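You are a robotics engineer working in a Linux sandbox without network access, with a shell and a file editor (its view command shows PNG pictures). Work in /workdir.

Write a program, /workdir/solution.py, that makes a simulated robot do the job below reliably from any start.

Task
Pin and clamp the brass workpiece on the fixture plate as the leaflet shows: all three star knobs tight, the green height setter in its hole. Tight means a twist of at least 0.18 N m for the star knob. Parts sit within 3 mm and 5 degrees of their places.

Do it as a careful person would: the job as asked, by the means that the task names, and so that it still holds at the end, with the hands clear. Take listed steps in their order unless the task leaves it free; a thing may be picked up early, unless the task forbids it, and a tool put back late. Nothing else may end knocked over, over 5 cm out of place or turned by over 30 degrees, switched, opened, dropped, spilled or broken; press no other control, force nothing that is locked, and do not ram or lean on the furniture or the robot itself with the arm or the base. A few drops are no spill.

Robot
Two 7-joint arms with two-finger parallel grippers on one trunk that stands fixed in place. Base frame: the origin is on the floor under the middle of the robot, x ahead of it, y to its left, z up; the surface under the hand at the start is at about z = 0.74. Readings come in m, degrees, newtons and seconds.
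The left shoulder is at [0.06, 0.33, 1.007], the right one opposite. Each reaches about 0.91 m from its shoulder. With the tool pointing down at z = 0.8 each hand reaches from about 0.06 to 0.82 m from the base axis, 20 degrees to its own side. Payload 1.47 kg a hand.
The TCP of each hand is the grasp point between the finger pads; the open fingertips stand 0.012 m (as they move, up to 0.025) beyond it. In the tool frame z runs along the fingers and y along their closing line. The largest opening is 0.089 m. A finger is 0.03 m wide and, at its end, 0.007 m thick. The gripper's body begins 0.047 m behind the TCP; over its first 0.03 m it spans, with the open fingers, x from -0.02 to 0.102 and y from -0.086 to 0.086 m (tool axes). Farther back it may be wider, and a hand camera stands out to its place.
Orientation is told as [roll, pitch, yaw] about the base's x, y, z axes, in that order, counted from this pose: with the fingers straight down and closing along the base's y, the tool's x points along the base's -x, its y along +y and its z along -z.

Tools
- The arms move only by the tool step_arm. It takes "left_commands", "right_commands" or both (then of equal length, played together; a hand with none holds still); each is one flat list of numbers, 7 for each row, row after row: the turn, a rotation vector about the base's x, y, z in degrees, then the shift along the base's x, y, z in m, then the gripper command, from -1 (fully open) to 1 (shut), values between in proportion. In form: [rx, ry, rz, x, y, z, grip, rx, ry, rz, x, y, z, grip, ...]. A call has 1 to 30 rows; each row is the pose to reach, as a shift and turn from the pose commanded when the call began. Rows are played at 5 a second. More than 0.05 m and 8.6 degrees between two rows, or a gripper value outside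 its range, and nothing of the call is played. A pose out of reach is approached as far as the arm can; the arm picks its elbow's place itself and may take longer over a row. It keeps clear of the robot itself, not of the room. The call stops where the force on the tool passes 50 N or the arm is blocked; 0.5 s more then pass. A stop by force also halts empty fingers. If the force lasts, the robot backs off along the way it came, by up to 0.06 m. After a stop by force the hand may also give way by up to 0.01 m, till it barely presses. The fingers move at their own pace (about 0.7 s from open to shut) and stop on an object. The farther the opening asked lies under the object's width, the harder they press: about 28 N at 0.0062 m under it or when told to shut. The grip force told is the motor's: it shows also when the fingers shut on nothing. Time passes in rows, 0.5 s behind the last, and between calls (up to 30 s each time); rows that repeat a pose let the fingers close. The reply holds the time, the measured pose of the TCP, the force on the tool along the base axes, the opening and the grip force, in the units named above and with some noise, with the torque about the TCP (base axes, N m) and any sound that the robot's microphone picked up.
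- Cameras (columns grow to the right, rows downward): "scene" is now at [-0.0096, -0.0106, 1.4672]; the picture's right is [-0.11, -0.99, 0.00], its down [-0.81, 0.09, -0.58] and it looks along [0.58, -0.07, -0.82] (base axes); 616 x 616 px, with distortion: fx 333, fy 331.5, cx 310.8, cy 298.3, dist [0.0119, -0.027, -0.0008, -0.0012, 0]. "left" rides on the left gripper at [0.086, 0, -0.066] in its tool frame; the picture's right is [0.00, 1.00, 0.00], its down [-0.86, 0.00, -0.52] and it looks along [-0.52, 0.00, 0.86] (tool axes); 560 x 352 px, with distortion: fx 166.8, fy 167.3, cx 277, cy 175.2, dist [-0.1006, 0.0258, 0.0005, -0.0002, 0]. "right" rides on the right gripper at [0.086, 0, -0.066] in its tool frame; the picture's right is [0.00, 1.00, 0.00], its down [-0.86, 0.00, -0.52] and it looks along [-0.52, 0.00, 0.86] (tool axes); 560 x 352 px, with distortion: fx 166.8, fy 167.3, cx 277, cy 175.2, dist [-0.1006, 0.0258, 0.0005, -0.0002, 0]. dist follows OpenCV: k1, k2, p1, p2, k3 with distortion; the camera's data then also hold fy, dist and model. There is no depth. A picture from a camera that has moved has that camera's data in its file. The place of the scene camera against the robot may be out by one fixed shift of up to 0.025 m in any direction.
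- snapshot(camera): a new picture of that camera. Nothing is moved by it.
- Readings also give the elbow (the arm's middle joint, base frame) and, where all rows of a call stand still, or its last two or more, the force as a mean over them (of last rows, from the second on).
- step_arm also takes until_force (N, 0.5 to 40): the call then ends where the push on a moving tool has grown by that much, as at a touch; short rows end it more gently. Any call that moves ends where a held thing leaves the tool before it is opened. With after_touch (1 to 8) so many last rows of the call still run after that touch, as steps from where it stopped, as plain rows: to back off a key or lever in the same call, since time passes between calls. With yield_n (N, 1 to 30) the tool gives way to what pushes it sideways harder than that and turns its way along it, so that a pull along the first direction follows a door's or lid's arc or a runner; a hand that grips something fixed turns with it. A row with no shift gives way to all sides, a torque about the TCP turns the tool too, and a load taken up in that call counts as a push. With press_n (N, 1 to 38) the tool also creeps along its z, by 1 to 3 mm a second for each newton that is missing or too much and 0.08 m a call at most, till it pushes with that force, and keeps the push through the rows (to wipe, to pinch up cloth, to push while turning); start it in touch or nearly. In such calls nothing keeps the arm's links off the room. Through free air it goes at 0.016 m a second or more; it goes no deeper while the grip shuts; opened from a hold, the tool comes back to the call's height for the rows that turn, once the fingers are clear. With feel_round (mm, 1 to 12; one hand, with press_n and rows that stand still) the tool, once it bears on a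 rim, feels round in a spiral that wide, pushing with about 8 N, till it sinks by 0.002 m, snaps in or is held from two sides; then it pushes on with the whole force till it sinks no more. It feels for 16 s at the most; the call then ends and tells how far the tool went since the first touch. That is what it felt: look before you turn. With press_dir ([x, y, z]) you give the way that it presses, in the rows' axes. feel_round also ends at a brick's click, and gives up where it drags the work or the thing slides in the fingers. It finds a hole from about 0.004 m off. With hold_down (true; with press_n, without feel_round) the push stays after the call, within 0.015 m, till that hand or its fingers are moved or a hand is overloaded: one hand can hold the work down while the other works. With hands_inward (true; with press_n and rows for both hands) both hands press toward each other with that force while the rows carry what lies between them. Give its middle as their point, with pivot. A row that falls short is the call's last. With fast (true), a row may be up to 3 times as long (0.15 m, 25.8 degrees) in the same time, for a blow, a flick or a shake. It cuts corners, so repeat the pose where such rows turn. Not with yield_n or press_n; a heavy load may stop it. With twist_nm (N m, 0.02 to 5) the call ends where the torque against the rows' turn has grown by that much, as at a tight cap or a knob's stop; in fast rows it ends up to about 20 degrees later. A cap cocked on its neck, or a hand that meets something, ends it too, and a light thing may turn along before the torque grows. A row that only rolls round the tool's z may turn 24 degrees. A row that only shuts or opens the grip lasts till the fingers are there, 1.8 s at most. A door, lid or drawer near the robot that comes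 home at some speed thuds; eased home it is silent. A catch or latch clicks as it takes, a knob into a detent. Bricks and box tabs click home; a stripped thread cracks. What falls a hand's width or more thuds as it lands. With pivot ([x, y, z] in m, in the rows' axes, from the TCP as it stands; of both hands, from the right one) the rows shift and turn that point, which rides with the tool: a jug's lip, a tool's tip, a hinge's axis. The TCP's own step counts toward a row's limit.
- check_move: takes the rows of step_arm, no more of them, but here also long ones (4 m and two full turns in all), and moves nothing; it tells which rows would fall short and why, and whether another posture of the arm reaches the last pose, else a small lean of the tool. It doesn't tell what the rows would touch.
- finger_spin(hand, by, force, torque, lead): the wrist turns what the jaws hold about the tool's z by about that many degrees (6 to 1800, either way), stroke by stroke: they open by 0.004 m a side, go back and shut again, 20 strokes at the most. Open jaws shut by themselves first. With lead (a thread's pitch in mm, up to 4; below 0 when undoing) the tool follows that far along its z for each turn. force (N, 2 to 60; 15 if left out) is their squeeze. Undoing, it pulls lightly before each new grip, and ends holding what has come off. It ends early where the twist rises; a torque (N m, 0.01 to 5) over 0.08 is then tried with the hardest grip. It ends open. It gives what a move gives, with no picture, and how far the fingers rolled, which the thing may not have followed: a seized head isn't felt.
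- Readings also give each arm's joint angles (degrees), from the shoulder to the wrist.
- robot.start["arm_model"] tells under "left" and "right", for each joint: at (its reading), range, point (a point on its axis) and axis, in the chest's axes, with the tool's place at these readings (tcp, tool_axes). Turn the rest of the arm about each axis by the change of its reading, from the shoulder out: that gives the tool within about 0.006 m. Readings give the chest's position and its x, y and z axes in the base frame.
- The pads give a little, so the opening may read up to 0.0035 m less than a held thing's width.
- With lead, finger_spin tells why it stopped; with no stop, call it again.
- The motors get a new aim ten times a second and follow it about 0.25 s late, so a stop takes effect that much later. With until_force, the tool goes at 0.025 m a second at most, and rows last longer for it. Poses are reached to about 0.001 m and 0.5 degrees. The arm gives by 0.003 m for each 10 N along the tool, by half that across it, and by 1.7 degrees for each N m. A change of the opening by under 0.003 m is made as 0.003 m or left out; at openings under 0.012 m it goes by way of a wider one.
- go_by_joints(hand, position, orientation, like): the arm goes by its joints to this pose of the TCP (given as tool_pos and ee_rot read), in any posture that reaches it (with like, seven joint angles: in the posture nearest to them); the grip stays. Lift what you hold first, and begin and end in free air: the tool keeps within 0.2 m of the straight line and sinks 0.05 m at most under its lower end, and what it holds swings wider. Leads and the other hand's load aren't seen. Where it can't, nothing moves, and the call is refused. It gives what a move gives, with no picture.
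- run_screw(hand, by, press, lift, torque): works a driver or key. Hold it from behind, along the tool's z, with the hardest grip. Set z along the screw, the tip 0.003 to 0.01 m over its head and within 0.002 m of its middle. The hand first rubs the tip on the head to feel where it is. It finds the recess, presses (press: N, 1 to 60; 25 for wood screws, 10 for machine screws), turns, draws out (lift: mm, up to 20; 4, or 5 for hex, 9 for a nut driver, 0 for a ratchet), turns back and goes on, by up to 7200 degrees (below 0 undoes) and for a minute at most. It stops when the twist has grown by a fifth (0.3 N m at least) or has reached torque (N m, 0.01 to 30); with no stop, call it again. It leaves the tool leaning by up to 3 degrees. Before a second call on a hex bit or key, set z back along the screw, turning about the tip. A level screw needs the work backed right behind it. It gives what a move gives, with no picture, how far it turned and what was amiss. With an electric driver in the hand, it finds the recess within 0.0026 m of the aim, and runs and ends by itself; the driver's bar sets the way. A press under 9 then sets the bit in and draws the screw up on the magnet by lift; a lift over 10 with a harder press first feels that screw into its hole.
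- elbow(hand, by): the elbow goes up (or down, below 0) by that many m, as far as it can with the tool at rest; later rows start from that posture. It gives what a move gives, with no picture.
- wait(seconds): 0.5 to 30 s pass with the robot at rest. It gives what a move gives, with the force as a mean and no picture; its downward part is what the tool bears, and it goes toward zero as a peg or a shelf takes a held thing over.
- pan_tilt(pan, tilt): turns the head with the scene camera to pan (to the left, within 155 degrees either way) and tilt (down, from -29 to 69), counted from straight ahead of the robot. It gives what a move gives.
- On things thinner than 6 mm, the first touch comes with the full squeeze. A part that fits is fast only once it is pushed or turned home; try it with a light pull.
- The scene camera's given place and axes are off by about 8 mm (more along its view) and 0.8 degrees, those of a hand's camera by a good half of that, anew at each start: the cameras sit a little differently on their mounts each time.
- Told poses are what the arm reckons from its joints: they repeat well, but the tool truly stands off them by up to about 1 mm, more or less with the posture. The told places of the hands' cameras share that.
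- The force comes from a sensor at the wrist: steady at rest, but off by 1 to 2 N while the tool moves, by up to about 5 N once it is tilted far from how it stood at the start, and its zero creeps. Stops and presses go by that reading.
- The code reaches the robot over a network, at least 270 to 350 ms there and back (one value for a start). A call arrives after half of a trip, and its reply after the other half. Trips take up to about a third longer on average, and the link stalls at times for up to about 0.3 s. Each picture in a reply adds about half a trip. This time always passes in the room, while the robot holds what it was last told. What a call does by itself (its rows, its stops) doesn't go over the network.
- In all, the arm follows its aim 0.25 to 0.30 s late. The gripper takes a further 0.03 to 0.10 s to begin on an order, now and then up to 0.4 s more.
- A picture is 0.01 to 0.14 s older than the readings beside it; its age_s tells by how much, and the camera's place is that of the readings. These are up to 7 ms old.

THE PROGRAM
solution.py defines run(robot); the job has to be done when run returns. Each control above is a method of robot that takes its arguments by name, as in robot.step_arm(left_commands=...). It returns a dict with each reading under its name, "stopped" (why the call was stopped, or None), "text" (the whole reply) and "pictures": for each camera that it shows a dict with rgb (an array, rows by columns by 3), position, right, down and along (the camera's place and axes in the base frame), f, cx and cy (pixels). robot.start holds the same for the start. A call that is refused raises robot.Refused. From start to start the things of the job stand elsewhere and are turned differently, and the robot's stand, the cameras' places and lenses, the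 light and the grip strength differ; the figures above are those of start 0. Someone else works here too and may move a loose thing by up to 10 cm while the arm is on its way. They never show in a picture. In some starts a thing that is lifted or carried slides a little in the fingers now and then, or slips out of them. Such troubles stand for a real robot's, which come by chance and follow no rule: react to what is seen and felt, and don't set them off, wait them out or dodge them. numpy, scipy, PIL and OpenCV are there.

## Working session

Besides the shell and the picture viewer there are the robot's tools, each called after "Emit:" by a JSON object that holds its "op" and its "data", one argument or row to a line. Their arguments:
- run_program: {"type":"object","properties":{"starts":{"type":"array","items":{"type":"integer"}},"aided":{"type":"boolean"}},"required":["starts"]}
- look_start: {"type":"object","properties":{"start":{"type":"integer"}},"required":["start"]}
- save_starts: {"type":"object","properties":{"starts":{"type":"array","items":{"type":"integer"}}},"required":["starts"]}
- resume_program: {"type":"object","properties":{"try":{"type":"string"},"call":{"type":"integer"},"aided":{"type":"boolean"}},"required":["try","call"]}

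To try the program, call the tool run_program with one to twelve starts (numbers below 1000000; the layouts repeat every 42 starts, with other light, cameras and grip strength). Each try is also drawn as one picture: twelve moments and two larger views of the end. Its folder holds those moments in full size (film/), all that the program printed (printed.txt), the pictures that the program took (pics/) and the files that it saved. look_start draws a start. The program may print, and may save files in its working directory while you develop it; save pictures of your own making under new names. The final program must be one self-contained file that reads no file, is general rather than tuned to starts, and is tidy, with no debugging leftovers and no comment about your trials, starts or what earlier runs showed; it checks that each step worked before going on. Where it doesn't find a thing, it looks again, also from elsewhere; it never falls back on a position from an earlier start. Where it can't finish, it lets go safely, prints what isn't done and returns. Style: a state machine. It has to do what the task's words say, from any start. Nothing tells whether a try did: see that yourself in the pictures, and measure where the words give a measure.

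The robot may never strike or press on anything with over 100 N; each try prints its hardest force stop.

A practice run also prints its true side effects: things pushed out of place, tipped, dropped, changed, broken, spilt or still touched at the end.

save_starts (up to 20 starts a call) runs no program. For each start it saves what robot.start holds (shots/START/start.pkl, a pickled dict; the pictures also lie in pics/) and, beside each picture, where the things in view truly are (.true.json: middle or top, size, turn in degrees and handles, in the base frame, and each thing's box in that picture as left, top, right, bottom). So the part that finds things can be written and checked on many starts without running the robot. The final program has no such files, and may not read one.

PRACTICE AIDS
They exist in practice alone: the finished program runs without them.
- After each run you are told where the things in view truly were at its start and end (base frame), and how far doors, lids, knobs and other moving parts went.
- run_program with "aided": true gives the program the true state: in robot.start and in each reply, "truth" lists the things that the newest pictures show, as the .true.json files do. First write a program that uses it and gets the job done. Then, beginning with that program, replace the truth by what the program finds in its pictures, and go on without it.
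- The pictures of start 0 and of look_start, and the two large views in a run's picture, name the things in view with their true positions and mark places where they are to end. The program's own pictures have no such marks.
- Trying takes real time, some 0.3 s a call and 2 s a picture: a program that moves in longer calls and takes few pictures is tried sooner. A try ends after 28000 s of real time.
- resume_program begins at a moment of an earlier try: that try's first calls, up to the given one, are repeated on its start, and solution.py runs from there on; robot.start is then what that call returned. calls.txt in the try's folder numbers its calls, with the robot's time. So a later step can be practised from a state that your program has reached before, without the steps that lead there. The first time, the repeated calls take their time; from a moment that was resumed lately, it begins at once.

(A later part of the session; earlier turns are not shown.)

```bash
cd /workdir && ls && cat build.sh && cat dev_head.py && cat common.py
```

```text
build.sh
common.py
core.py
dev_head.py
mk.sh
pics
runs
shots
solution.py
src
start0
t1.py
t2.py
t3.py
t4.py
v
xlib.py
#!/bin/bash
# build.sh            -> final solution.py ; build.sh dev.py -> sources + dev helpers + that file
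cd /workdir
cat src/*.py > core.py
if [ -z "$1" ]; then cp core.py solution.py; else cat core.py dev_head.py "$@" > solution.py; fi
python3 -c "import ast;ast.parse(open('solution.py').read())"


# ---------------------------------------------------------------- DEV
import pickle, time, traceback, io
def log(*a):
    with open('log.txt','a') as f: f.write(' '.join(str(v) for v in a)+'\n')
np.set_printoptions(suppress=True, precision=4, linewidth=200)
class Recorder:
    def __init__(s, robot):
        s._r=robot; s.Refused=robot.Refused; s.start=robot.start; s.n=0; s.clock=0
        s.f=open('calls.pkl','wb'); pickle.dump(('start',{},robot.start),s.f)
    def __getattr__(s,name):
        def call(**kw):
            try: rep=getattr(s._r,name)(**kw)
            except s.Refused as e:
                pickle.dump((name,kw,('refused',str(e))),s.f); log('REFUSED',name,e); raise
            s.n+=1; s.clock=rep.get('clock',s.clock)
            pickle.dump((name,kw,rep),s.f); s.f.flush()
            extra=[l for l in rep['text'].split('\n') if not l.startswith(('clock','left_','right_','chest','head','taken','left joints','right joints'))]
            if extra and name!='check_move': log(f'   [{s.n} t={s.clock}]',name,{k:v for k,v in kw.items() if 'commands' not in k},extra)
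            return rep
        return call
import json, pickle, numpy as np, cv2
def truth(s):
    seen={}
    for c in ['scene','left','right']:
        for t in json.load(open(f'/workdir/shots/{s}/pics/000_{c}.true.json'))['things']:
            seen[(t['name'],tuple(t['centre']))]=t
    return [seen[k] for k in sorted(seen)]
def start(s): return pickle.load(open(f'/workdir/shots/{s}/start.pkl','rb'))
def K(p): return np.array([[p['f'],0,p['cx']],[0,p.get('fy',p['f']),p['cy']],[0,0,1.]])
def proj(p,P):
    P=np.asarray(P,float); sh=P.shape[:-1]
    R=np.array([p['right'],p['down'],p['along']],float)
    q=(P.reshape(-1,3)-np.array(p['position']))@R.T
    x=q[:,0]/q[:,2]; y=q[:,1]/q[:,2]
    k1,k2,p1,p2,k3=p['dist']; r2=x*x+y*y
    f=1+k1*r2+k2*r2*r2+k3*r2**3
    xd=x*f+2*p1*x*y+p2*(r2+2*x*x); yd=y*f+p1*(r2+2*y*y)+2*p2*x*y
    return np.stack([p['f']*xd+p['cx'],p['fy']*yd+p['cy']],-1).reshape(sh+(2,))
def ortho(p,x0,x1,y0,y1,z,res):
    xs=np.arange(x1,x0,-res); ys=np.arange(y1,y0,-res)
    X,Y=np.meshgrid(xs,ys,indexing='ij')
    uv=proj(p,np.stack([X,Y,np.full_like(X,z)],-1)).astype(np.float32)
    return cv2.remap(p['rgb'],uv[...,0],uv[...,1],cv2.INTER_CUBIC)
```

```bash
cd /workdir && cat src/a_geometry.py src/b_shapes.py
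```

```text
"""Milling set-up: pin and clamp a brass workpiece on a fixture plate with two arms.

The hand cameras are calibrated on the plate's hole grid. Parts are found by fitting
their shapes to the pictures, stood upright by a handover where they lie, measured in
the fingers over their holes and lowered under force control. Every step is checked.
"""
import itertools

import cv2
import numpy as np
from scipy.optimize import least_squares
from scipy.spatial.transform import Rotation

cv2.setNumThreads(1)

# ---------------------------------------------------------------- geometry

MM = 0.001
X, Y, Z = np.eye(3)


def unit(v):
    return v / (np.linalg.norm(v, axis=-1, keepdims=True) + 1e-12)


def turn(axis, degrees):
    return cv2.Rodrigues(np.asarray(axis, float) * np.radians(degrees))[0]


def turn_vector(matrix):
    return Rotation.from_matrix(matrix).as_rotvec(degrees=True)


def angle_between(a, b):
    return np.degrees(np.arccos(np.clip(unit(a) @ unit(b), -1, 1)))


def swing(a, b):
    """The shortest turn that takes direction a to direction b."""
    axis = np.cross(a, b)
    if np.linalg.norm(axis) < 1e-9:
        axis = np.cross(a, X if abs(a[0]) < 0.9 else Y)
    return turn(unit(axis), angle_between(a, b))


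def circle(radius, count=24):
    a = np.arange(count) * 2 * np.pi / count
    return radius * np.c_[np.cos(a), np.sin(a)]


def rectangle(length, width):
    return np.array([[1, -1], [1, 1], [-1, 1], [-1, -1]]) * [length / 2, width / 2]


def at_height(points, z):
    return np.c_[points, np.full(len(points), z)]


def lattice(*axes):
    return np.stack(np.meshgrid(*axes, indexing="ij"), -1).reshape(-1, len(axes))


class Pose:
    """A rigid motion; calling it maps points."""

    def __init__(self, p=(0, 0, 0), R=None):
        self.p = np.array(p, float)
        self.R = np.eye(3) if R is None else np.array(R, float)

    def __call__(self, points):
        return np.asarray(points) @ self.R.T + self.p

    def __matmul__(self, other):
        return Pose(self(other.p), self.R @ other.R)

    @property
    def inverse(self):
        return Pose(-self.R.T @ self.p, self.R.T)

    @property
    def axis(self):
        return self.R[:, 2]

    def shifted(self, by):
        return Pose(self.p + by, self.R)

    def turned(self, matrix, about):
        return Pose(about + matrix @ (self.p - about), matrix @ self.R)


class Solid:
    """A convex prism along z, given in millimetres."""

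    def __init__(self, outline, low, high, colour=0):
        self.outline = np.array(outline, float) * MM
        self.low, self.high, self.colour = low * MM, high * MM, colour
        self.sides = np.roll(self.outline, -1, 0) - self.outline
        self.normals = unit(self.sides[:, ::-1] * [1, -1])
        self.planes = np.r_[at_height(self.normals, 0), [Z, -Z]]
        self.limits = np.r_[(self.normals * self.outline).sum(1), self.high, -self.low]

    def depth(self, points):
        """How far points lie inside; below zero outside."""
        return (self.limits - points @ self.planes.T).min(-1)

    def entry(self, eye, rays, inset=0.0):
        """The multiples of the rays from the eye at which they enter; infinite for a miss."""
        rate = rays @ self.planes.T
        ratio = (self.limits - inset - self.planes @ eye) / np.where(np.abs(rate) < 1e-12, 1e-12, rate)
        enters = np.where(rate < 0, ratio, 0).max(-1)
        leaves = np.where(rate >= 0, ratio, np.inf).min(-1)
        return np.where(leaves > np.maximum(enters, 0), enters, np.inf)

    @property
    def corners(self):
        return np.r_[at_height(self.outline, self.low), at_height(self.outline, self.high)]

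    def rim(self, step):
        """Evenly spaced points round the outline, with their tangents."""
        lengths = np.linalg.norm(self.sides, axis=1)
        ends = np.cumsum(lengths)
        count = max(12, int(ends[-1] / step))
        way = (np.arange(count) + 0.5) * ends[-1] / count
        side = np.searchsorted(ends, way)
        tangents = unit(self.sides)[side]
        return self.outline[side] + tangents * (way - ends[side] + lengths[side])[:, None], tangents


class Shape:
    """A union of solids with through holes: its edges as seen, and points on its skin."""

    def __init__(self, name, solids, holes=(), step=2.0, round_=False):
        self.name, self.solids, self.round, self.step = name, solids, round_, step * MM
        self.holes = np.array(holes, float).reshape(-1, 3) * MM
        self.height = max(s.high for s in solids)
        corners = np.concatenate([s.outline for s in solids])
        self.centre = np.r_[(corners.min(0) + corners.max(0)) / 2, self.height / 2]
        rims, skin = [], []
        for solid in solids:
            flat, along = solid.rim(self.step)
            outward = at_height(along[:, ::-1] * [1, -1], 0)
            inner = lattice(*(np.arange(a + self.step / 2, b, self.step * 1.5)
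                              for a, b in zip(solid.outline.min(0), solid.outline.max(0))))
            inner = inner[solid.depth(at_height(inner, (solid.low + solid.high) / 2)) > 0]
            for x, y, radius in self.holes:
                inner = inner[np.hypot(*(inner - [x, y]).T) > radius + MM]
            for z, way in ((solid.low, -Z), (solid.high, Z)):
                points = at_height(flat, z)
                rims.append(np.c_[points, at_height(along, 0)][self.free(points + 0.2 * MM * outward)
                                                               & self.free(points + 0.2 * MM * way)])
                skin.append(np.c_[at_height(inner, z), np.tile([*way, solid.colour], (len(inner), 1))])
            for z in self.levels(solid, 1.5 * self.step):
                skin.append(np.c_[at_height(flat, z), outward, np.full(len(flat), solid.colour)])
        for (x, y, radius), z in itertools.product(self.holes, (0, self.height)):
            ring = circle(1, 20)
            rims.append(np.c_[at_height(ring * radius + [x, y], z), at_height(ring[:, ::-1] * [-1, 1], 0)])
        self.rims = np.concatenate(rims)
        skin = np.concatenate(skin)
        skin = skin[self.free(skin[:, :3] + 0.2 * MM * skin[:, 3:6])]
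        self.skin, self.normals, self.colours = skin[:, :3], skin[:, 3:6], skin[:, 6].astype(int)
        self.cloud = np.r_[self.skin, self.rims[:, :3]]
        self.radius = np.linalg.norm(self.cloud - self.centre, axis=1).max()

    @staticmethod
    def levels(solid, step):
        count = max(1, round((solid.high - solid.low) / step))
        return solid.low + (np.arange(count) + 0.5) * (solid.high - solid.low) / count

    def free(self, points):
        return ~np.any([s.depth(points) > 0 for s in self.solids], 0)

    def hides(self, eye, points):
        return np.any([s.entry(eye, points - eye, 0.1 * MM) < 1 for s in self.solids], 0)

    def edges(self, eye):
        """Points and tangents of the rims and flanks that show from an eye in the shape's frame."""
        found = [self.rims]
        for solid in self.solids:
            facing = ((eye[:2] - solid.outline) * solid.normals).sum(1) > 0
            for corner in solid.outline[facing != np.roll(facing, 1)]:
                found.append([[*corner, z, 0, 0, 1] for z in self.levels(solid, self.step)])
        found = np.concatenate(found)
        found = found[~self.hides(eye, found[:, :3])]
        return found[:, :3], found[:, 3:]


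# ---------------------------------------------------------------- the kit and the gripper

BENCH, BLACK, STEEL, RED, BRASS, BROWN, GREEN, WHITE = range(8)
PITCH = 25
INSERTS = [(1, 1), (1, 7), (3, 4)]
PLATE_HEIGHT = 16 * MM


def hole(row, column):
    """A hole's place on the plate in millimetres: rows from the robot, columns from the left."""
    return (row - 2) * PITCH, (4 - column) * PITCH


def turned_part(name, *sections, extra=()):
    solids = [Solid(circle(d / 2), low, high, colour) for d, low, high, colour in sections]
    return Shape(name, solids + list(extra), round_=True)


def star_arm(degrees):
    outline = np.array([[16.2, -1.5], [16.2, 1.5], [12, 4.2], [-12, 4.2], [-16.2, 1.5], [-16.2, -1.5],
                        [-12, -4.2], [12, -4.2]])
    return Solid(outline @ turn(Z, degrees)[:2, :2].T, 50, 64, BLACK)


PIN = turned_part("dowel pin", (12, 1, 35, STEEL), (10, 0, 36, STEEL))
POST = turned_part("heel post", (9.5, 0, 2, BLACK), (11.7, 1.5, 12, BLACK), (18, 11, 33, BLACK),
                   (7, 32, 40, BLACK), (4.5, 39, 42, BLACK))
SETTER = turned_part("height setter", (11.7, 0.5, 12, STEEL), (26, 11, 28, GREEN), (20, 27, 31, BRASS))
KNOB = turned_part("star knob", (5, 0, 2, STEEL), (7.7, 1.5, 39, STEEL), (16, 38, 51, BLACK),
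                   extra=[star_arm(a) for a in (0, 60, 120)])
BOARD = Shape("spoil board", [Solid(rectangle(100, 56), 0, 12, BROWN)], [(25, 0, 6.3), (-25, 0, 6.3)], 3)
WORKPIECE = Shape("workpiece", [Solid(rectangle(100, 56), 0, 10, BRASS)], [(25, 0, 6.3), (-25, 0, 6.3)], 3)
CLAMP = Shape("strap clamp", [Solid([[-9.5, -11], [47, -11], [61.5, -6], [61.5, 6], [47, 11], [-9.5, 11]],
                                    0, 10, RED)], [(0, 0, 3.9), (25, 0, 4.5)], 2.5)
PLATE = Shape("fixture plate", [Solid(rectangle(136, 237), 0, 16, WHITE)],
              [(*hole(*h), 4 if h in INSERTS else 6.1) for h in itertools.product(range(5), range(9))], 3)
LUG = Shape("plate lug", [Solid(rectangle(26, 22), 0, 4, BLACK), Solid(circle(5, 8), 3, 9, STEEL)], step=3)
PIN_HOLDER = Shape("pin holder", [Solid(rectangle(150, 96), 0, 16, BROWN)],
                   [(x, y, 6.3) for x in (-48, 0, 48) for y in (-24, 24)], 3)
KNOB_HOLDER = Shape("knob holder", [Solid(rectangle(156, 46), 0, 38, BROWN)],
                    [(x, 0, 4.5) for x in (-58, 0, 58)], 3)

FULL_OPENING = 0.0889
FINGER_HALF_WIDTH = 0.015


def fingertip(opening):
    """How far the fingertips stand beyond the TCP; the linkage swings them out as it shuts."""
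    return np.sqrt(0.055 ** 2 - (opening / 2 - 0.009) ** 2) - 0.0299


def gripper_boxes(opening):
    """Boxes round fingers, linkage, body, camera and wrist: low and high corners in the tool frame."""
    h, t = opening / 2 / MM, fingertip(opening) / MM
    finger = [((-15.5, h, t - 18), (15.5, h + 7.5, t)),
              ((-16, h, t - 42), (16, h + 13, t - 18)),
              ((-18, h, t - 52), (18, h + 24, t - 42)),
              ((-18, h, t - 72), (18, h + 36, t - 52)),
              ((-19, 0, -105), (19, h + 43, t - 68))]
    mirrored = [((a[0], -b[1], a[2]), (b[0], -a[1], b[2])) for a, b in finger]
    body = [((-22, -52, -75), (22, 52, -47)),
            ((-39, -52, -150), (39, 52, -70)),
            ((-48, -48, -300), (48, 48, -150)),
            ((20, -22, -110), (104, 22, -48))]
    return np.array(finger + mirrored + body) * MM
```

```bash
cd /workdir && cat src/c_vision.py src/d_motion.py; cat t4.py
```

```text
# ---------------------------------------------------------------- pictures

class View:
    """A picture with its camera, and a depth map of what may hide things in it."""

    def __init__(self, picture, mount=Pose()):
        self.told = Pose(picture["position"], np.transpose([picture[k] for k in ("right", "down", "along")]))
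        self.camera = self.told @ mount
        self.focal = np.array([picture["f"], picture.get("fy", picture["f"])])
        self.middle = np.array([picture["cx"], picture["cy"]])
        self.lens = np.array(picture.get("dist", np.zeros(5)), float)
        self.rgb = np.asarray(picture["rgb"], np.uint8)
        self.size = np.array(self.rgb.shape[1::-1])
        self.depth = np.full(self.size[::-1] // 2, np.inf, np.float32)
        self.grippers = []

    def project(self, points):
        local = (points - self.camera.p) @ self.camera.R
        xy = local[..., :2] / np.maximum(local[..., 2:], 1e-3)
        k1, k2, p1, p2, k3 = self.lens
        r2 = np.minimum((xy ** 2).sum(-1, keepdims=True), 9)
        bent = xy * (1 + r2 * (k1 + r2 * (k2 + r2 * k3)) + 2 * (xy @ [p2, p1])[..., None]) + r2 * [p2, p1]
        return np.clip(bent * self.focal + self.middle, -1e4, 1e4)

    def rays(self, pixels):
        matrix = np.array([[self.focal[0], 0, self.middle[0]], [0, self.focal[1], self.middle[1]], [0, 0, 1]])
        xy = cv2.undistortPointsIter(np.asarray(pixels, float).reshape(-1, 1, 2), matrix, self.lens, None, None,
                                     (cv2.TERM_CRITERIA_COUNT, 12, 0))
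        return unit(at_height(xy[:, 0], 1)) @ self.camera.R.T

    @staticmethod
    def sample(image, pixels, how=cv2.INTER_LINEAR):
        flat = pixels.reshape(-1, 2).astype(np.float32)
        padded = np.r_[flat, np.zeros((1024 - len(flat) % 1024, 2), np.float32)].reshape(-1, 1024, 2)
        values = cv2.remap(image, padded, None, how, borderMode=cv2.BORDER_REPLICATE)
        return values.reshape(-1, *image.shape[2:])[:len(flat)].reshape(*pixels.shape[:-1], *image.shape[2:])

    def cover(self, solids, pose):
        """Notes that these solids hide what lies behind them."""
        eye = pose.inverse(self.camera.p)
        for solid in solids:
            corners = pose(solid.corners)
            ahead = (corners - self.camera.p) @ self.camera.axis > 5 * MM
            if not ahead.any() or solid.depth(eye) > 0:
                continue
            low, high = np.zeros(2, int), self.size // 2
            if ahead.all():
                pixels = self.project(corners) / 2
                spare = 2 + 0.1 * np.ptp(pixels, axis=0).max()
                low = np.clip(pixels.min(0) - spare, low, high).astype(int)
                high = np.clip(pixels.max(0) + spare, low, high).astype(int)
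            if (high > low).all():
                v, u = lattice(np.arange(low[1], high[1]), np.arange(low[0], high[0])).T
                rays = self.half_rays()[v, u] @ (self.camera.R.T @ pose.R)
                self.depth[v, u] = np.minimum(self.depth[v, u], solid.entry(eye, rays))

    known_rays = {}

    def half_rays(self):
        key = (*self.focal, *self.middle)
        if key not in self.known_rays:
            pixels = lattice(*(np.arange(n) * 2 + 0.5 for n in self.depth.shape))[:, ::-1]
            self.known_rays[key] = (self.rays(pixels) @ self.camera.R).reshape(*self.depth.shape, 3)
        return self.known_rays[key]

    def shows(self, points, pixels=None):
        pixels = self.project(points) if pixels is None else pixels
        inside = ((pixels > 4) & (pixels < self.size - 5)).all(-1)
        distance = np.linalg.norm(points - self.camera.p, axis=-1)
        return inside & (distance < self.sample(self.depth, (pixels - 0.5) / 2, cv2.INTER_NEAREST) + 3 * MM)

    def outline(self, shape, pose):
        """The shape's visible edge points, their pixels, and the edges' normals in the picture."""
        points, tangents = shape.edges(pose.inverse(self.camera.p))
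        points, tangents = pose(points), tangents @ pose.R.T
        pixels = self.project(points)
        normals = unit(self.project(points + 0.1 * MM * tangents) - pixels)[:, ::-1] * [1, -1]
        return points, pixels, normals

    def find_edges(self, pixels, normals, reach):
        """Per point, the offset along its normal to the likeliest edge, and that edge's weight."""
        steps = np.arange(-reach - 1, reach + 1.01, 0.5)
        smooth = cv2.GaussianBlur(self.rgb.astype(np.float32), (0, 0), 0.6)
        profile = self.sample(smooth, pixels[:, None] + steps[:, None] * normals[:, None], cv2.INTER_CUBIC)
        slope = np.linalg.norm(profile[:, 2:] - profile[:, :-2], axis=-1)
        before, here, after = slope[:, :-2], slope[:, 1:-1], slope[:, 2:]
        peaks = np.where((here >= before) & (here > after), here, 0)
        best = (np.sqrt(peaks) * np.exp(-0.5 * (steps[2:-2] / reach * 1.3) ** 2)).argmax(1)
        before, here, after, peak = (a[np.arange(len(best)), best] for a in (before, here, after, peaks))
        offset = steps[2:-2][best] + 0.25 * (after - before) / np.maximum(2 * here - before - after, 1e-3)
        contrast = peak / (profile.mean((1, 2)) + 25)
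        return np.clip(offset, -reach, reach), np.clip((contrast - 0.04) / 0.15, 0, 1)


def refine(shape, pose, views, slack, reaches=(4, 3, 2, 1.5), basis=np.eye(3)):
    """Fits a shape's pose to the edges in the views.

    slack holds the expected errors of the given pose along and about the basis' axes,
    in millimetres and degrees.
    """
    scale = np.r_[np.array(slack[:3]) * MM, np.radians(slack[3:])]
    moved = np.zeros(6)
    for reach in reaches:
        centre, terms = pose(shape.centre), []
        for view in views:
            points, pixels, normals = view.outline(shape, pose)
            seen = view.shows(points, pixels)
            if seen.sum() < 6:
                continue
            points, pixels, normals = points[seen], pixels[seen], normals[seen]
            offset, weight = view.find_edges(pixels, normals, reach)
            pull = np.stack([((view.project(points + 1e-5 * e) - pixels) * normals).sum(1) / 1e-5
                             for e in np.eye(3)], 1)
            per_pixel = min(1.0, shape.step * view.focal[0] / np.linalg.norm(centre - view.camera.p) / 2)
            terms.append(np.c_[np.c_[pull @ basis, np.cross(points - centre, pull) @ basis] * scale,
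                               offset, weight * per_pixel])
        if not terms:
            break
        terms = np.concatenate(terms)
        jacobian, offset, weight = terms[:, :6], terms[:, 6], terms[:, 7]
        step = np.zeros(6)
        for spread in (reach / 1.5, reach / 2.5, reach / 4):
            w = weight / (1 + ((offset - jacobian @ step) / spread) ** 2) ** 2 / 0.7 ** 2
            step = np.linalg.solve((jacobian.T * w) @ jacobian + np.eye(6), (jacobian.T * w) @ offset - moved)
        moved += step
        step *= scale
        pose = pose.turned(cv2.Rodrigues(basis @ step[3:])[0], centre).shifted(basis @ step[:3])
    return pose


def edge_support(shape, pose, view):
    """How many of the shape's edge points show in a view, and what share lies on edges there."""
    points, pixels, normals = view.outline(shape, pose)
    seen = view.shows(points, pixels)
    if not seen.any():
        return 0, 0.0
    offset, weight = view.find_edges(pixels[seen], normals[seen], 2)
    return seen.sum(), float(np.mean(weight * np.exp(-0.5 * (offset / 0.8) ** 2)))


def plan_view(view, image, centre, half, step):
    """The image laid out on a level patch round a centre; also the patch's points."""
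    xs, ys = (np.arange(-round(h / step), round(h / step) + 1) * step for h in half)
    points = (at_height(lattice(xs, ys), 0) + centre).reshape(len(xs), len(ys), 3)
    return view.sample(image, view.project(points)), points


def match_plate(view, centre, reach, step, rises, yaws):
    """Matches the plate's pattern of holes and inserts round a guess of its top's middle."""
    grey = np.log(view.rgb.astype(np.float32).min(2) + 10)
    colour = view.rgb.astype(np.float32)
    yellow = (colour[..., 0] - colour[..., 2]) / (colour.sum(2) + 30)
    half = np.array([0.085, 0.130])
    detail = lambda image: image - cv2.GaussianBlur(image, (0, 0), 10 * MM / step)
    best = (-1, None)
    for rise, yaw in itertools.product(rises, yaws):
        flat = plan_view(view, grey, np.zeros(3), half, step)[1] @ turn(Z, yaw)
        gaps = np.linalg.norm(flat[:, :, None, :2] - PLATE.holes[:, :2], axis=-1)
        face = (PLATE.solids[0].depth(flat + 5 * MM * Z) > 0) & (gaps.min(-1) > 6 * MM)
        inserts = gaps[..., PLATE.holes[:, 2] < 5 * MM].min(-1) < 8 * MM
        score = 0
        for image, pattern, weight in ((grey, face, 0.7), (yellow, inserts, 0.3)):
            patch, points = plan_view(view, image, centre + rise * Z, half + reach, step)
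            score = score + weight * cv2.matchTemplate(detail(patch), detail(pattern.astype(np.float32)),
                                                       cv2.TM_CCOEFF_NORMED)
        i, j = np.unravel_index(score.argmax(), score.shape)
        if score[i, j] > best[0]:
            top = points[i + face.shape[0] // 2, j + face.shape[1] // 2]
            best = (score[i, j], Pose(top - PLATE_HEIGHT * Z, turn(Z, yaw)))
    return best


def calibrate(sightings):
    """From (told camera pose, plate pose in that camera) pairs: the camera's mount error and the plate's pose."""
    first = sightings[0][0] @ sightings[0][1]

    def unpack(x):
        return (Pose(x[:3] * MM, cv2.Rodrigues(np.radians(x[3:6]))[0]),
                Pose(first.p + x[6:9] * MM, turn(Z, x[9])))

    def misfit(x):
        mount, plate = unpack(x)
        seen = [told @ mount @ relative for told, relative in sightings]
        errors = [np.r_[(s.p - plate.p) / MM, 2 * turn_vector(s.R @ plate.R.T)] for s in seen]
        return np.r_[np.ravel(errors), x[:3] / 40, x[3:6] / 4]

    result = least_squares(misfit, np.zeros(10), loss="soft_l1", f_scale=0.5)
    return (*unpack(result.x), np.abs(result.fun[:-6]).reshape(-1, 6).max(1))


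# ---------------------------------------------------------------- arms

DOWN = np.diag([-1.0, 1.0, -1.0])
MAX_STRETCH = 0.641
MAX_ROLL = 174


class Trouble(Exception):
    """A step did not go as planned."""


def tool_axes(direction, yaw):
    return swing(-Z, direction) @ turn(Z, yaw) @ DOWN


def yaw_of(axes):
    upright = swing(axes[:, 2], -Z) @ axes @ DOWN
    return np.degrees(np.arctan2(upright[1, 0], upright[0, 0]))


def wrapped(degrees):
    return (degrees + 180) % 360 - 180


class Hand:
    """One arm with its gripper and camera. Poses are in the frame in which the plate was measured."""

    def __init__(self, link, name):
        self.link, self.name = link, name
        self.side = 1 if name == "left" else -1
        model = link.robot.start["arm_model"][name]
        self.shoulder = np.array(link.reading["chest position"]) + model["point"][0]
        self.bias = np.zeros(3)
        self.mount = Pose()
        self.aim = self.told
        self.grip = -1.0
        self.part = None
        self.in_hand = None

    def read(self, what):
        return np.array(self.link.reading[f"{self.name}_{what}"], float)

    @property
    def told(self):
        return Pose(self.read("tool_pos"), Rotation.from_euler("xyz", self.read("ee_rot"), True).as_matrix() @ DOWN)

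    @property
    def pose(self):
        return self.told.shifted(self.bias)

    @property
    def goal(self):
        return self.aim.shifted(self.bias)

    @property
    def opening(self):
        return float(self.read("width"))

    def posture(self, pose):
        """For a tool pose: the distance from shoulder to wrist, and the last joint's angle, with the elbow a little out."""
        behind = pose.p - 0.247 * pose.axis
        elbow = self.shoulder + 0.2 * Z
        for _ in range(3):
            inward = unit(np.cross(pose.axis, np.cross(elbow - behind, pose.axis)))
            line = behind + 0.076 * inward - self.shoulder
            stretch = np.linalg.norm(line)
            along = min(0.297, (stretch ** 2 + 0.2977 ** 2 - 0.3512 ** 2) / (2 * stretch))
            up = turn(unit(line), -25 * self.side) @ unit(np.cross(line, np.cross(Z, line)))
            elbow = self.shoulder + along * unit(line) + np.sqrt(0.2977 ** 2 - along ** 2) * up
        x, y, _ = inward @ pose.R
        return stretch, self.side * np.degrees(np.arctan2(-y, -x))

    def strain(self, pose):
        """What a pose costs the arm; infinite where it is out of reach."""
        stretch, roll = self.posture(pose)
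        if stretch > MAX_STRETCH or stretch < 0.25 or not -MAX_ROLL - 4 < roll < MAX_ROLL - 10:
            return np.inf
        return max(0, stretch - 0.61) / 0.03 + max(0, abs(roll) - 150) / 30

    def unwound_yaw(self, pose, roll=None):
        roll = self.posture(pose)[1] if roll is None else roll
        outward = pose.p - self.shoulder
        near = np.degrees(np.arctan2(outward[1], outward[0])) + self.side * (roll + 165)
        return near + wrapped(yaw_of(pose.R) - near)

    def path(self, goals, pace=0.045, sweep=8.2):
        """Poses, one for each row, through the goals; the wrist turns the way its last joint allows."""
        poses, start = [], self.goal
        yaw = self.unwound_yaw(start, self.read("joint angles")[6])
        for goal in goals:
            end = self.unwound_yaw(goal)
            if np.linalg.norm(turn_vector(goal.R @ start.R.T)) < 12 and abs(self.posture(goal)[1]) > 165:
                end = yaw + wrapped(end - yaw)
            tip = turn_vector(swing(start.axis, goal.axis))
            count = max(1, int(np.ceil(np.linalg.norm(goal.p - start.p) / pace)),
                        int(np.ceil(np.hypot(np.linalg.norm(tip), end - yaw) / sweep)))
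            while True:
                leg = [Pose(start.p + s * (goal.p - start.p),
                            tool_axes(turn(tip, s) @ start.axis, yaw + s * (end - yaw)))
                       for s in np.arange(count + 1) / count]
                if max(np.linalg.norm(turn_vector(b.R @ a.R.T)) for a, b in zip(leg, leg[1:])) <= sweep + 0.1:
                    break
                count += 1
            poses += leg[1:]
            start, yaw = goal, end
        return poses

    def play(self, poses, **options):
        """Plays poses as rows; tells why the robot stopped, if it did."""
        poses = [p.shifted(-self.bias) for p in poses]
        while poses:
            rows = []
            for pose in poses[:30]:
                spin = turn_vector(pose.R @ self.aim.R.T)
                if np.linalg.norm(spin) > 170:
                    break
                rows.append([*spin, *(pose.p - self.aim.p), self.grip])
            reply = self.link.call("step_arm", **{f"{self.name}_commands": np.ravel(rows).tolist()}, **options)
            self.aim, poses = poses[len(rows) - 1], poses[len(rows):]
            if reply["stopped"]:
                self.aim = self.told
                return reply["stopped"]
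        return None

    def move(self, *goals, opening=None, pace=0.045, settle=1):
        """Goes through free air to the goals."""
        if opening is not None:
            self.grip = float(np.clip(1 - 2 * opening / FULL_OPENING, -1, 1))
        for _ in range(2):
            quick = self.part is None and pace > 0.04 and len(goals) == 1
            poses = self.path(goals, pace, 20 if quick else 8.2)
            stop = self.play(poses + poses[-1:] * settle, **({"fast": True} if quick else {}))
            if stop:
                raise Trouble(f"the {self.name} hand was {stop}")
            miss = self.told.p - self.aim.p
            if np.linalg.norm(miss) < 1.3 * MM and np.linalg.norm(turn_vector(self.told.R @ self.aim.R.T)) < 0.8:
                self.aim = self.aim.shifted(0.25 * miss).turned(turn(turn_vector(self.told.R @ self.aim.R.T), 0.3),
                                                                self.aim.p)
                return
            self.aim, goals = self.told, goals[-1:]
        if np.linalg.norm(self.pose.p - goals[-1].p) > 3 * MM:
            raise Trouble(f"the {self.name} hand fell short of a pose")

    def feel(self, goal, force, pace=0.005):
        """Goes straight towards a goal till the push grows by that force; tells whether it did."""
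        stop = self.play(self.path([goal], pace), until_force=force)
        if stop and "as much as was asked" not in stop:
            raise Trouble(f"the {self.name} hand was {stop}")
        return bool(stop)

    def set_opening(self, opening):
        self.grip = float(np.clip(1 - 2 * opening / FULL_OPENING, -1, 1))
        self.play([self.goal])

    def solids(self):
        boxes = gripper_boxes(self.opening)[:-1] / MM
        return [Solid(rectangle(*(b - a)[:2] + 2) + (a + b)[:2] / 2, a[2] - 1, b[2] + 1) for a, b in boxes]


class Link:
    """The robot's controls, with the newest readings."""

    def __init__(self, robot):
        self.robot = robot
        self.reading = robot.start

    def call(self, control, **arguments):
        try:
            reply = getattr(self.robot, control)(**arguments)
        except self.robot.Refused as refusal:
            raise Trouble(f"{control} was refused: {refusal}") from None
        if "left_tool_pos" in reply:
            self.reading = reply
        return reply
from core import *
from common import start
import pickle,glob,time
np.set_printoptions(suppress=True, precision=4, linewidth=200)
class R: start=start(0)
L=Link(R); H={h:Hand(L,h) for h in ('left','right')}
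for f in sorted(glob.glob('runs/006_start0/snap*'))[1:]+sorted(glob.glob('runs/008_start1/snap*'))[5:]:
    p=pickle.load(open(f,'rb')); h='left' if 'left' in f else 'right'
    if 'grip' in f or 'scene' in f: continue
    L.reading=p['state']; print(h,H[h].read('ee_rot'),np.round(H[h].posture(H[h].pose),3),H[h].read('joint angles')[[2,3,6]],round(H[h].unwound_yaw(H[h].pose)),round(H[h].unwound_yaw(H[h].pose,H[h].read('joint angles')[6])))
for s in (1,5):
    t=time.time()
    sc,pl=match_plate(View(pickle.load(open(glob.glob(f'runs/006_start{s}/snap_001*')[0],'rb'))),np.array([0.58,0,0.756]),np.array([.25,.35]),0.002,[0],[-4,0,4]); print(sc,pl.p,time.time()-t)
    for h in H:
        S=[]
        for f in sorted(glob.glob(f'runs/006_start{s}/snap_*{h}_cal.pkl')):
            p=pickle.load(open(f,'rb')); v=View(p); L.reading=p['state']
            sc,q=match_plate(v,pl.p+0.016*Z,0.04,0.002,[-0.012,-0.004,0.004,0.012],[0])
            v.cover(H[h].solids(),H[h].pose)
            q=refine(PLATE,q,[v],[10,10,10,2,2,2],(4,3,2,1.5,1.5)); S.append((v.told,v.camera.inverse@q)); print('  %.2f %.2f'%(sc,edge_support(PLATE,q,v)[1]),end='')
        m,P,e=calibrate(S); print('\n',m.p*1000,turn_vector(m.R),P.p,turn_vector(P.R),e.round(2),time.time()-t)
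```

View /workdir/start0/pics/000_scene.png

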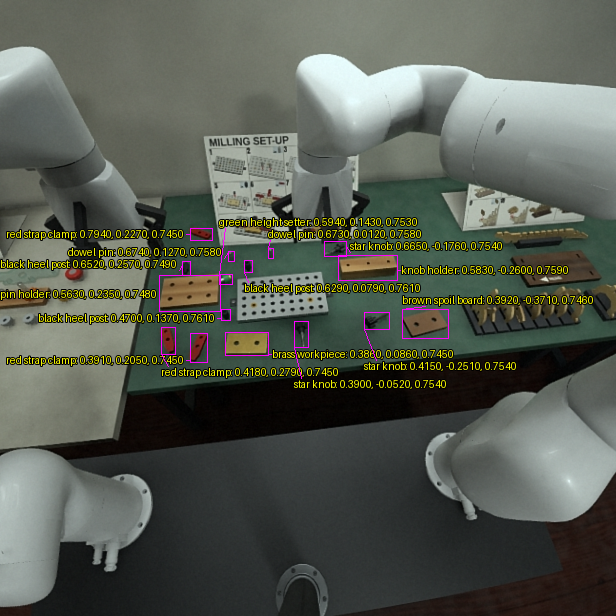

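```bash
cd /workdir && ls runs runs/005_start0 runs/005_start0/pics runs/006_start1 v | head -150; cat t2.py
```

```text
runs:
002_start1
005_start0
006_start0
006_start1
006_start3
006_start5
007_start1
008_start1

runs/005_start0:
calls.txt
film
film.png
pics
printed.txt
snap_001_scene_.pkl
snap_002_right_leaf.pkl
snap_003_right_leaf.pkl
snap_004_right_leaf.pkl
snap_005_right_leaf.pkl
snap_006_right_leaf.pkl
snap_007_right_leaf.pkl
snap_008_right_plate.pkl
snap_009_right_plate.pkl
snap_010_right_knob.pkl
snap_011_right_brass.pkl
snap_012_left_clamp.pkl
snap_013_left_post.pkl
snap_014_left_setter.pkl
snap_015_left_lpost.pkl
solution.py

runs/005_start0/pics:
000_left.json
000_left.png
000_right.json
000_right.png
000_scene.json
000_scene.png
004_scene.json
004_scene.png
006_right.json
006_right.png
009_right.json
009_right.png
012_right.json
012_right.png
015_right.json
015_right.png
018_right.json
018_right.png
021_right.json
021_right.png
024_right.json
024_right.png
027_right.json
027_right.png
030_right.json
030_right.png
033_right.json
033_right.png
038_left.json
038_left.png
043_left.json
043_left.png
045_left.json
045_left.png
049_left.json
049_left.png

runs/006_start1:
cal_left.pkl
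cal_right.pkl
calls.txt
film
film.png
pics
printed.txt
snap_001_scene_.pkl
snap_002_left_survey.pkl
snap_003_left_survey.pkl
snap_004_left_survey.pkl
snap_005_left_survey.pkl
snap_006_left_cal.pkl
snap_007_left_cal.pkl
snap_008_left_cal.pkl
snap_009_left_cal.pkl
snap_010_left_cal.pkl
snap_011_left_cal.pkl
snap_012_left_cal.pkl
snap_013_left_cal.pkl
snap_014_left_grip.pkl
snap_015_left_grip.pkl
snap_016_left_grip.pkl
snap_017_left_touch.pkl
snap_018_right_survey.pkl
snap_019_right_survey.pkl
snap_020_right_survey.pkl
snap_021_right_survey.pkl
snap_022_right_cal.pkl
snap_023_right_cal.pkl
snap_024_right_cal.pkl
snap_025_right_cal.pkl
snap_026_right_cal.pkl
snap_027_right_cal.pkl
snap_028_right_cal.pkl
snap_029_right_cal.pkl
snap_030_right_grip.pkl
snap_031_right_grip.pkl
snap_032_right_grip.pkl
snap_033_right_touch.pkl
solution.py

v:
a.png
b.png
m0.png
m1.png
m2.png
m3.png
from common import *
import glob,sys
from scipy.optimize import least_squares
from scipy.spatial.transform import Rotation as Rot
from xlib import rpy, rough_plate
np.set_printoptions(suppress=True,precision=4,linewidth=200)
def samp(g,uv): return cv2.remap(g,uv[...,0].astype(np.float32).reshape(-1,uv.shape[-2]),uv[...,1].astype(np.float32).reshape(-1,uv.shape[-2]),cv2.INTER_LINEAR).reshape(uv.shape[:-1])
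H=np.array([[(i-2)*.025,(4-j)*.025,0] for i in range(5) for j in range(9)])
def pnp(p,c,search=True):
    q=dict(p)
    if search:
        best=None
        for dz in (-0.016,-0.008,0,0.008,0.016):
            res=0.001
            o=ortho(p,c[0]-0.092,c[0]+0.092,c[1]-0.142,c[1]+0.142,c[2]+dz,res).mean(2).astype(np.float32)
            o=np.log(o+8); o-=cv2.GaussianBlur(o,(0,0),8)
            T=np.zeros((141,241),np.float32); T[8:-8,8:-8]=1
            for i in range(5):
                for j in range(9): cv2.circle(T,(20+25*j,20+25*i),6,0,-1)
            T-=cv2.GaussianBlur(T,(0,0),8)
            r=cv2.matchTemplate(o,T,cv2.TM_CCOEFF_NORMED); _,mx,_,l=cv2.minMaxLoc(r)
            if best is None or mx>best[0]: best=(mx,np.array([c[0]+0.092-(l[1]+70)*res,c[1]+0.142-(l[0]+120)*res,c[2]+dz]))
        c=best[1]
    q['position']=p['position']-c
    g=p['rgb'].astype(np.float32).mean(2)
    for it in range(4):
        a=np.arange(24)*np.pi/12; D=np.c_[np.cos(a),np.sin(a),0*a]; rr=np.arange(0.002,0.0105,0.00025)
        pr=samp(g,proj(q,H[:,None,None]+D[None,:,None]*rr[None,None,:,None]))
        lo=pr[...,:4].mean(-1); hi=pr[...,-4:].mean(-1)
        rad=rr[0]-0.000125+0.00025*(1-np.clip((pr-lo[...,None])/(hi-lo+1e-6)[...,None],0,1)).sum(-1)
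        A=np.c_[D[:,:2],np.ones(24)]; sol=rad@np.linalg.pinv(A).T; rs=(rad-sol@A.T).std(1)
        ok=(rs<(0.001 if it<2 else 0.0003))&((hi>lo*1.5).all(1))
        uv=proj(q,H+np.c_[sol[:,:2],0*rs])[ok]
        _,rv,tv=cv2.solvePnP(H[ok],uv,K(p),p['dist'])
        Rc=cv2.Rodrigues(rv)[0]; C=-Rc.T@tv.ravel()
        e=cv2.projectPoints(H[ok],rv,tv,K(p),p['dist'])[0][:,0]-uv
        q['position']=C; q['right'],q['down'],q['along']=Rc
    a=np.arange(12)*np.pi/6; ring=np.c_[np.cos(a),np.sin(a),0*a]*0.0062
    y=p['rgb'].astype(np.float32); y=(y[...,0]-y[...,2])/(y.sum(2)+30)
    sc={(i,j):samp(y,proj(q,(H[[10,16,31]]+[i*.025,j*.025,0])[:,None]+ring)).mean() for i in(-1,0,1) for j in (-1,0,1)}
    b=max(sc,key=sc.get)
    if b!=(0,0): return pnp(p,p['position']-q['position']+[b[0]*.025,b[1]*.025,0],False)
    return q,int(ok.sum()),float(e.std())
if __name__=='__main__':
  for s in (0,1,3,5):
    c=rough_plate(pickle.load(open(glob.glob(f'runs/006_start{s}/snap_001*')[0],'rb'))); print('start',s,c)
    for h in ('left','right'):
        P=[pickle.load(open(f,'rb')) for f in sorted(glob.glob(f'runs/006_start{s}/snap_*{h}_cal.pkl'))]
        Q=[pnp(p,c) for p in P]
        ax=lambda p:np.array([p['right'],p['down'],p['along']])
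        p=P[0]; Rt=rpy(*p['state'][h+'_ee_rot'])
        print(h,'mount',Rt.T@(p['position']-p['state'][h+'_tool_pos']),Rt.T@p['along'],[n for q,n,e in Q])
        def res(x,idx):
            dR=Rot.from_rotvec(x[3:6]).as_matrix(); Rp=Rot.from_rotvec([0,0,x[9]]).as_matrix()
            out=[]
            for i in idx:
                p,q=P[i],Q[i][0]
                R=dR@ax(p); C=p['position']+ax(p).T@x[:3]
                Rq=ax(q)@Rp.T; Cq=Rp@q['position']+x[6:9]
                out.append(np.r_[(C+R[2]*0.17-Cq-Rq[2]*0.17)*1000,Rot.from_matrix(R.T@Rq).as_rotvec(degrees=True)*2])
            return np.array(out)
        idx=range(len(P))
        r=least_squares(lambda x:res(x,idx).ravel(),np.r_[np.zeros(6),c,0],x_scale=0.001)
        print('  d',r.x[:3]*1000,np.degrees(r.x[3:6]),'plate',r.x[6:9],np.degrees(r.x[9]))
        if s<0: print(res(r.x,idx).round(2))
        pickle.dump(r.x,open(f'runs/006_start{s}/cal_{h}.pkl','wb'))
```

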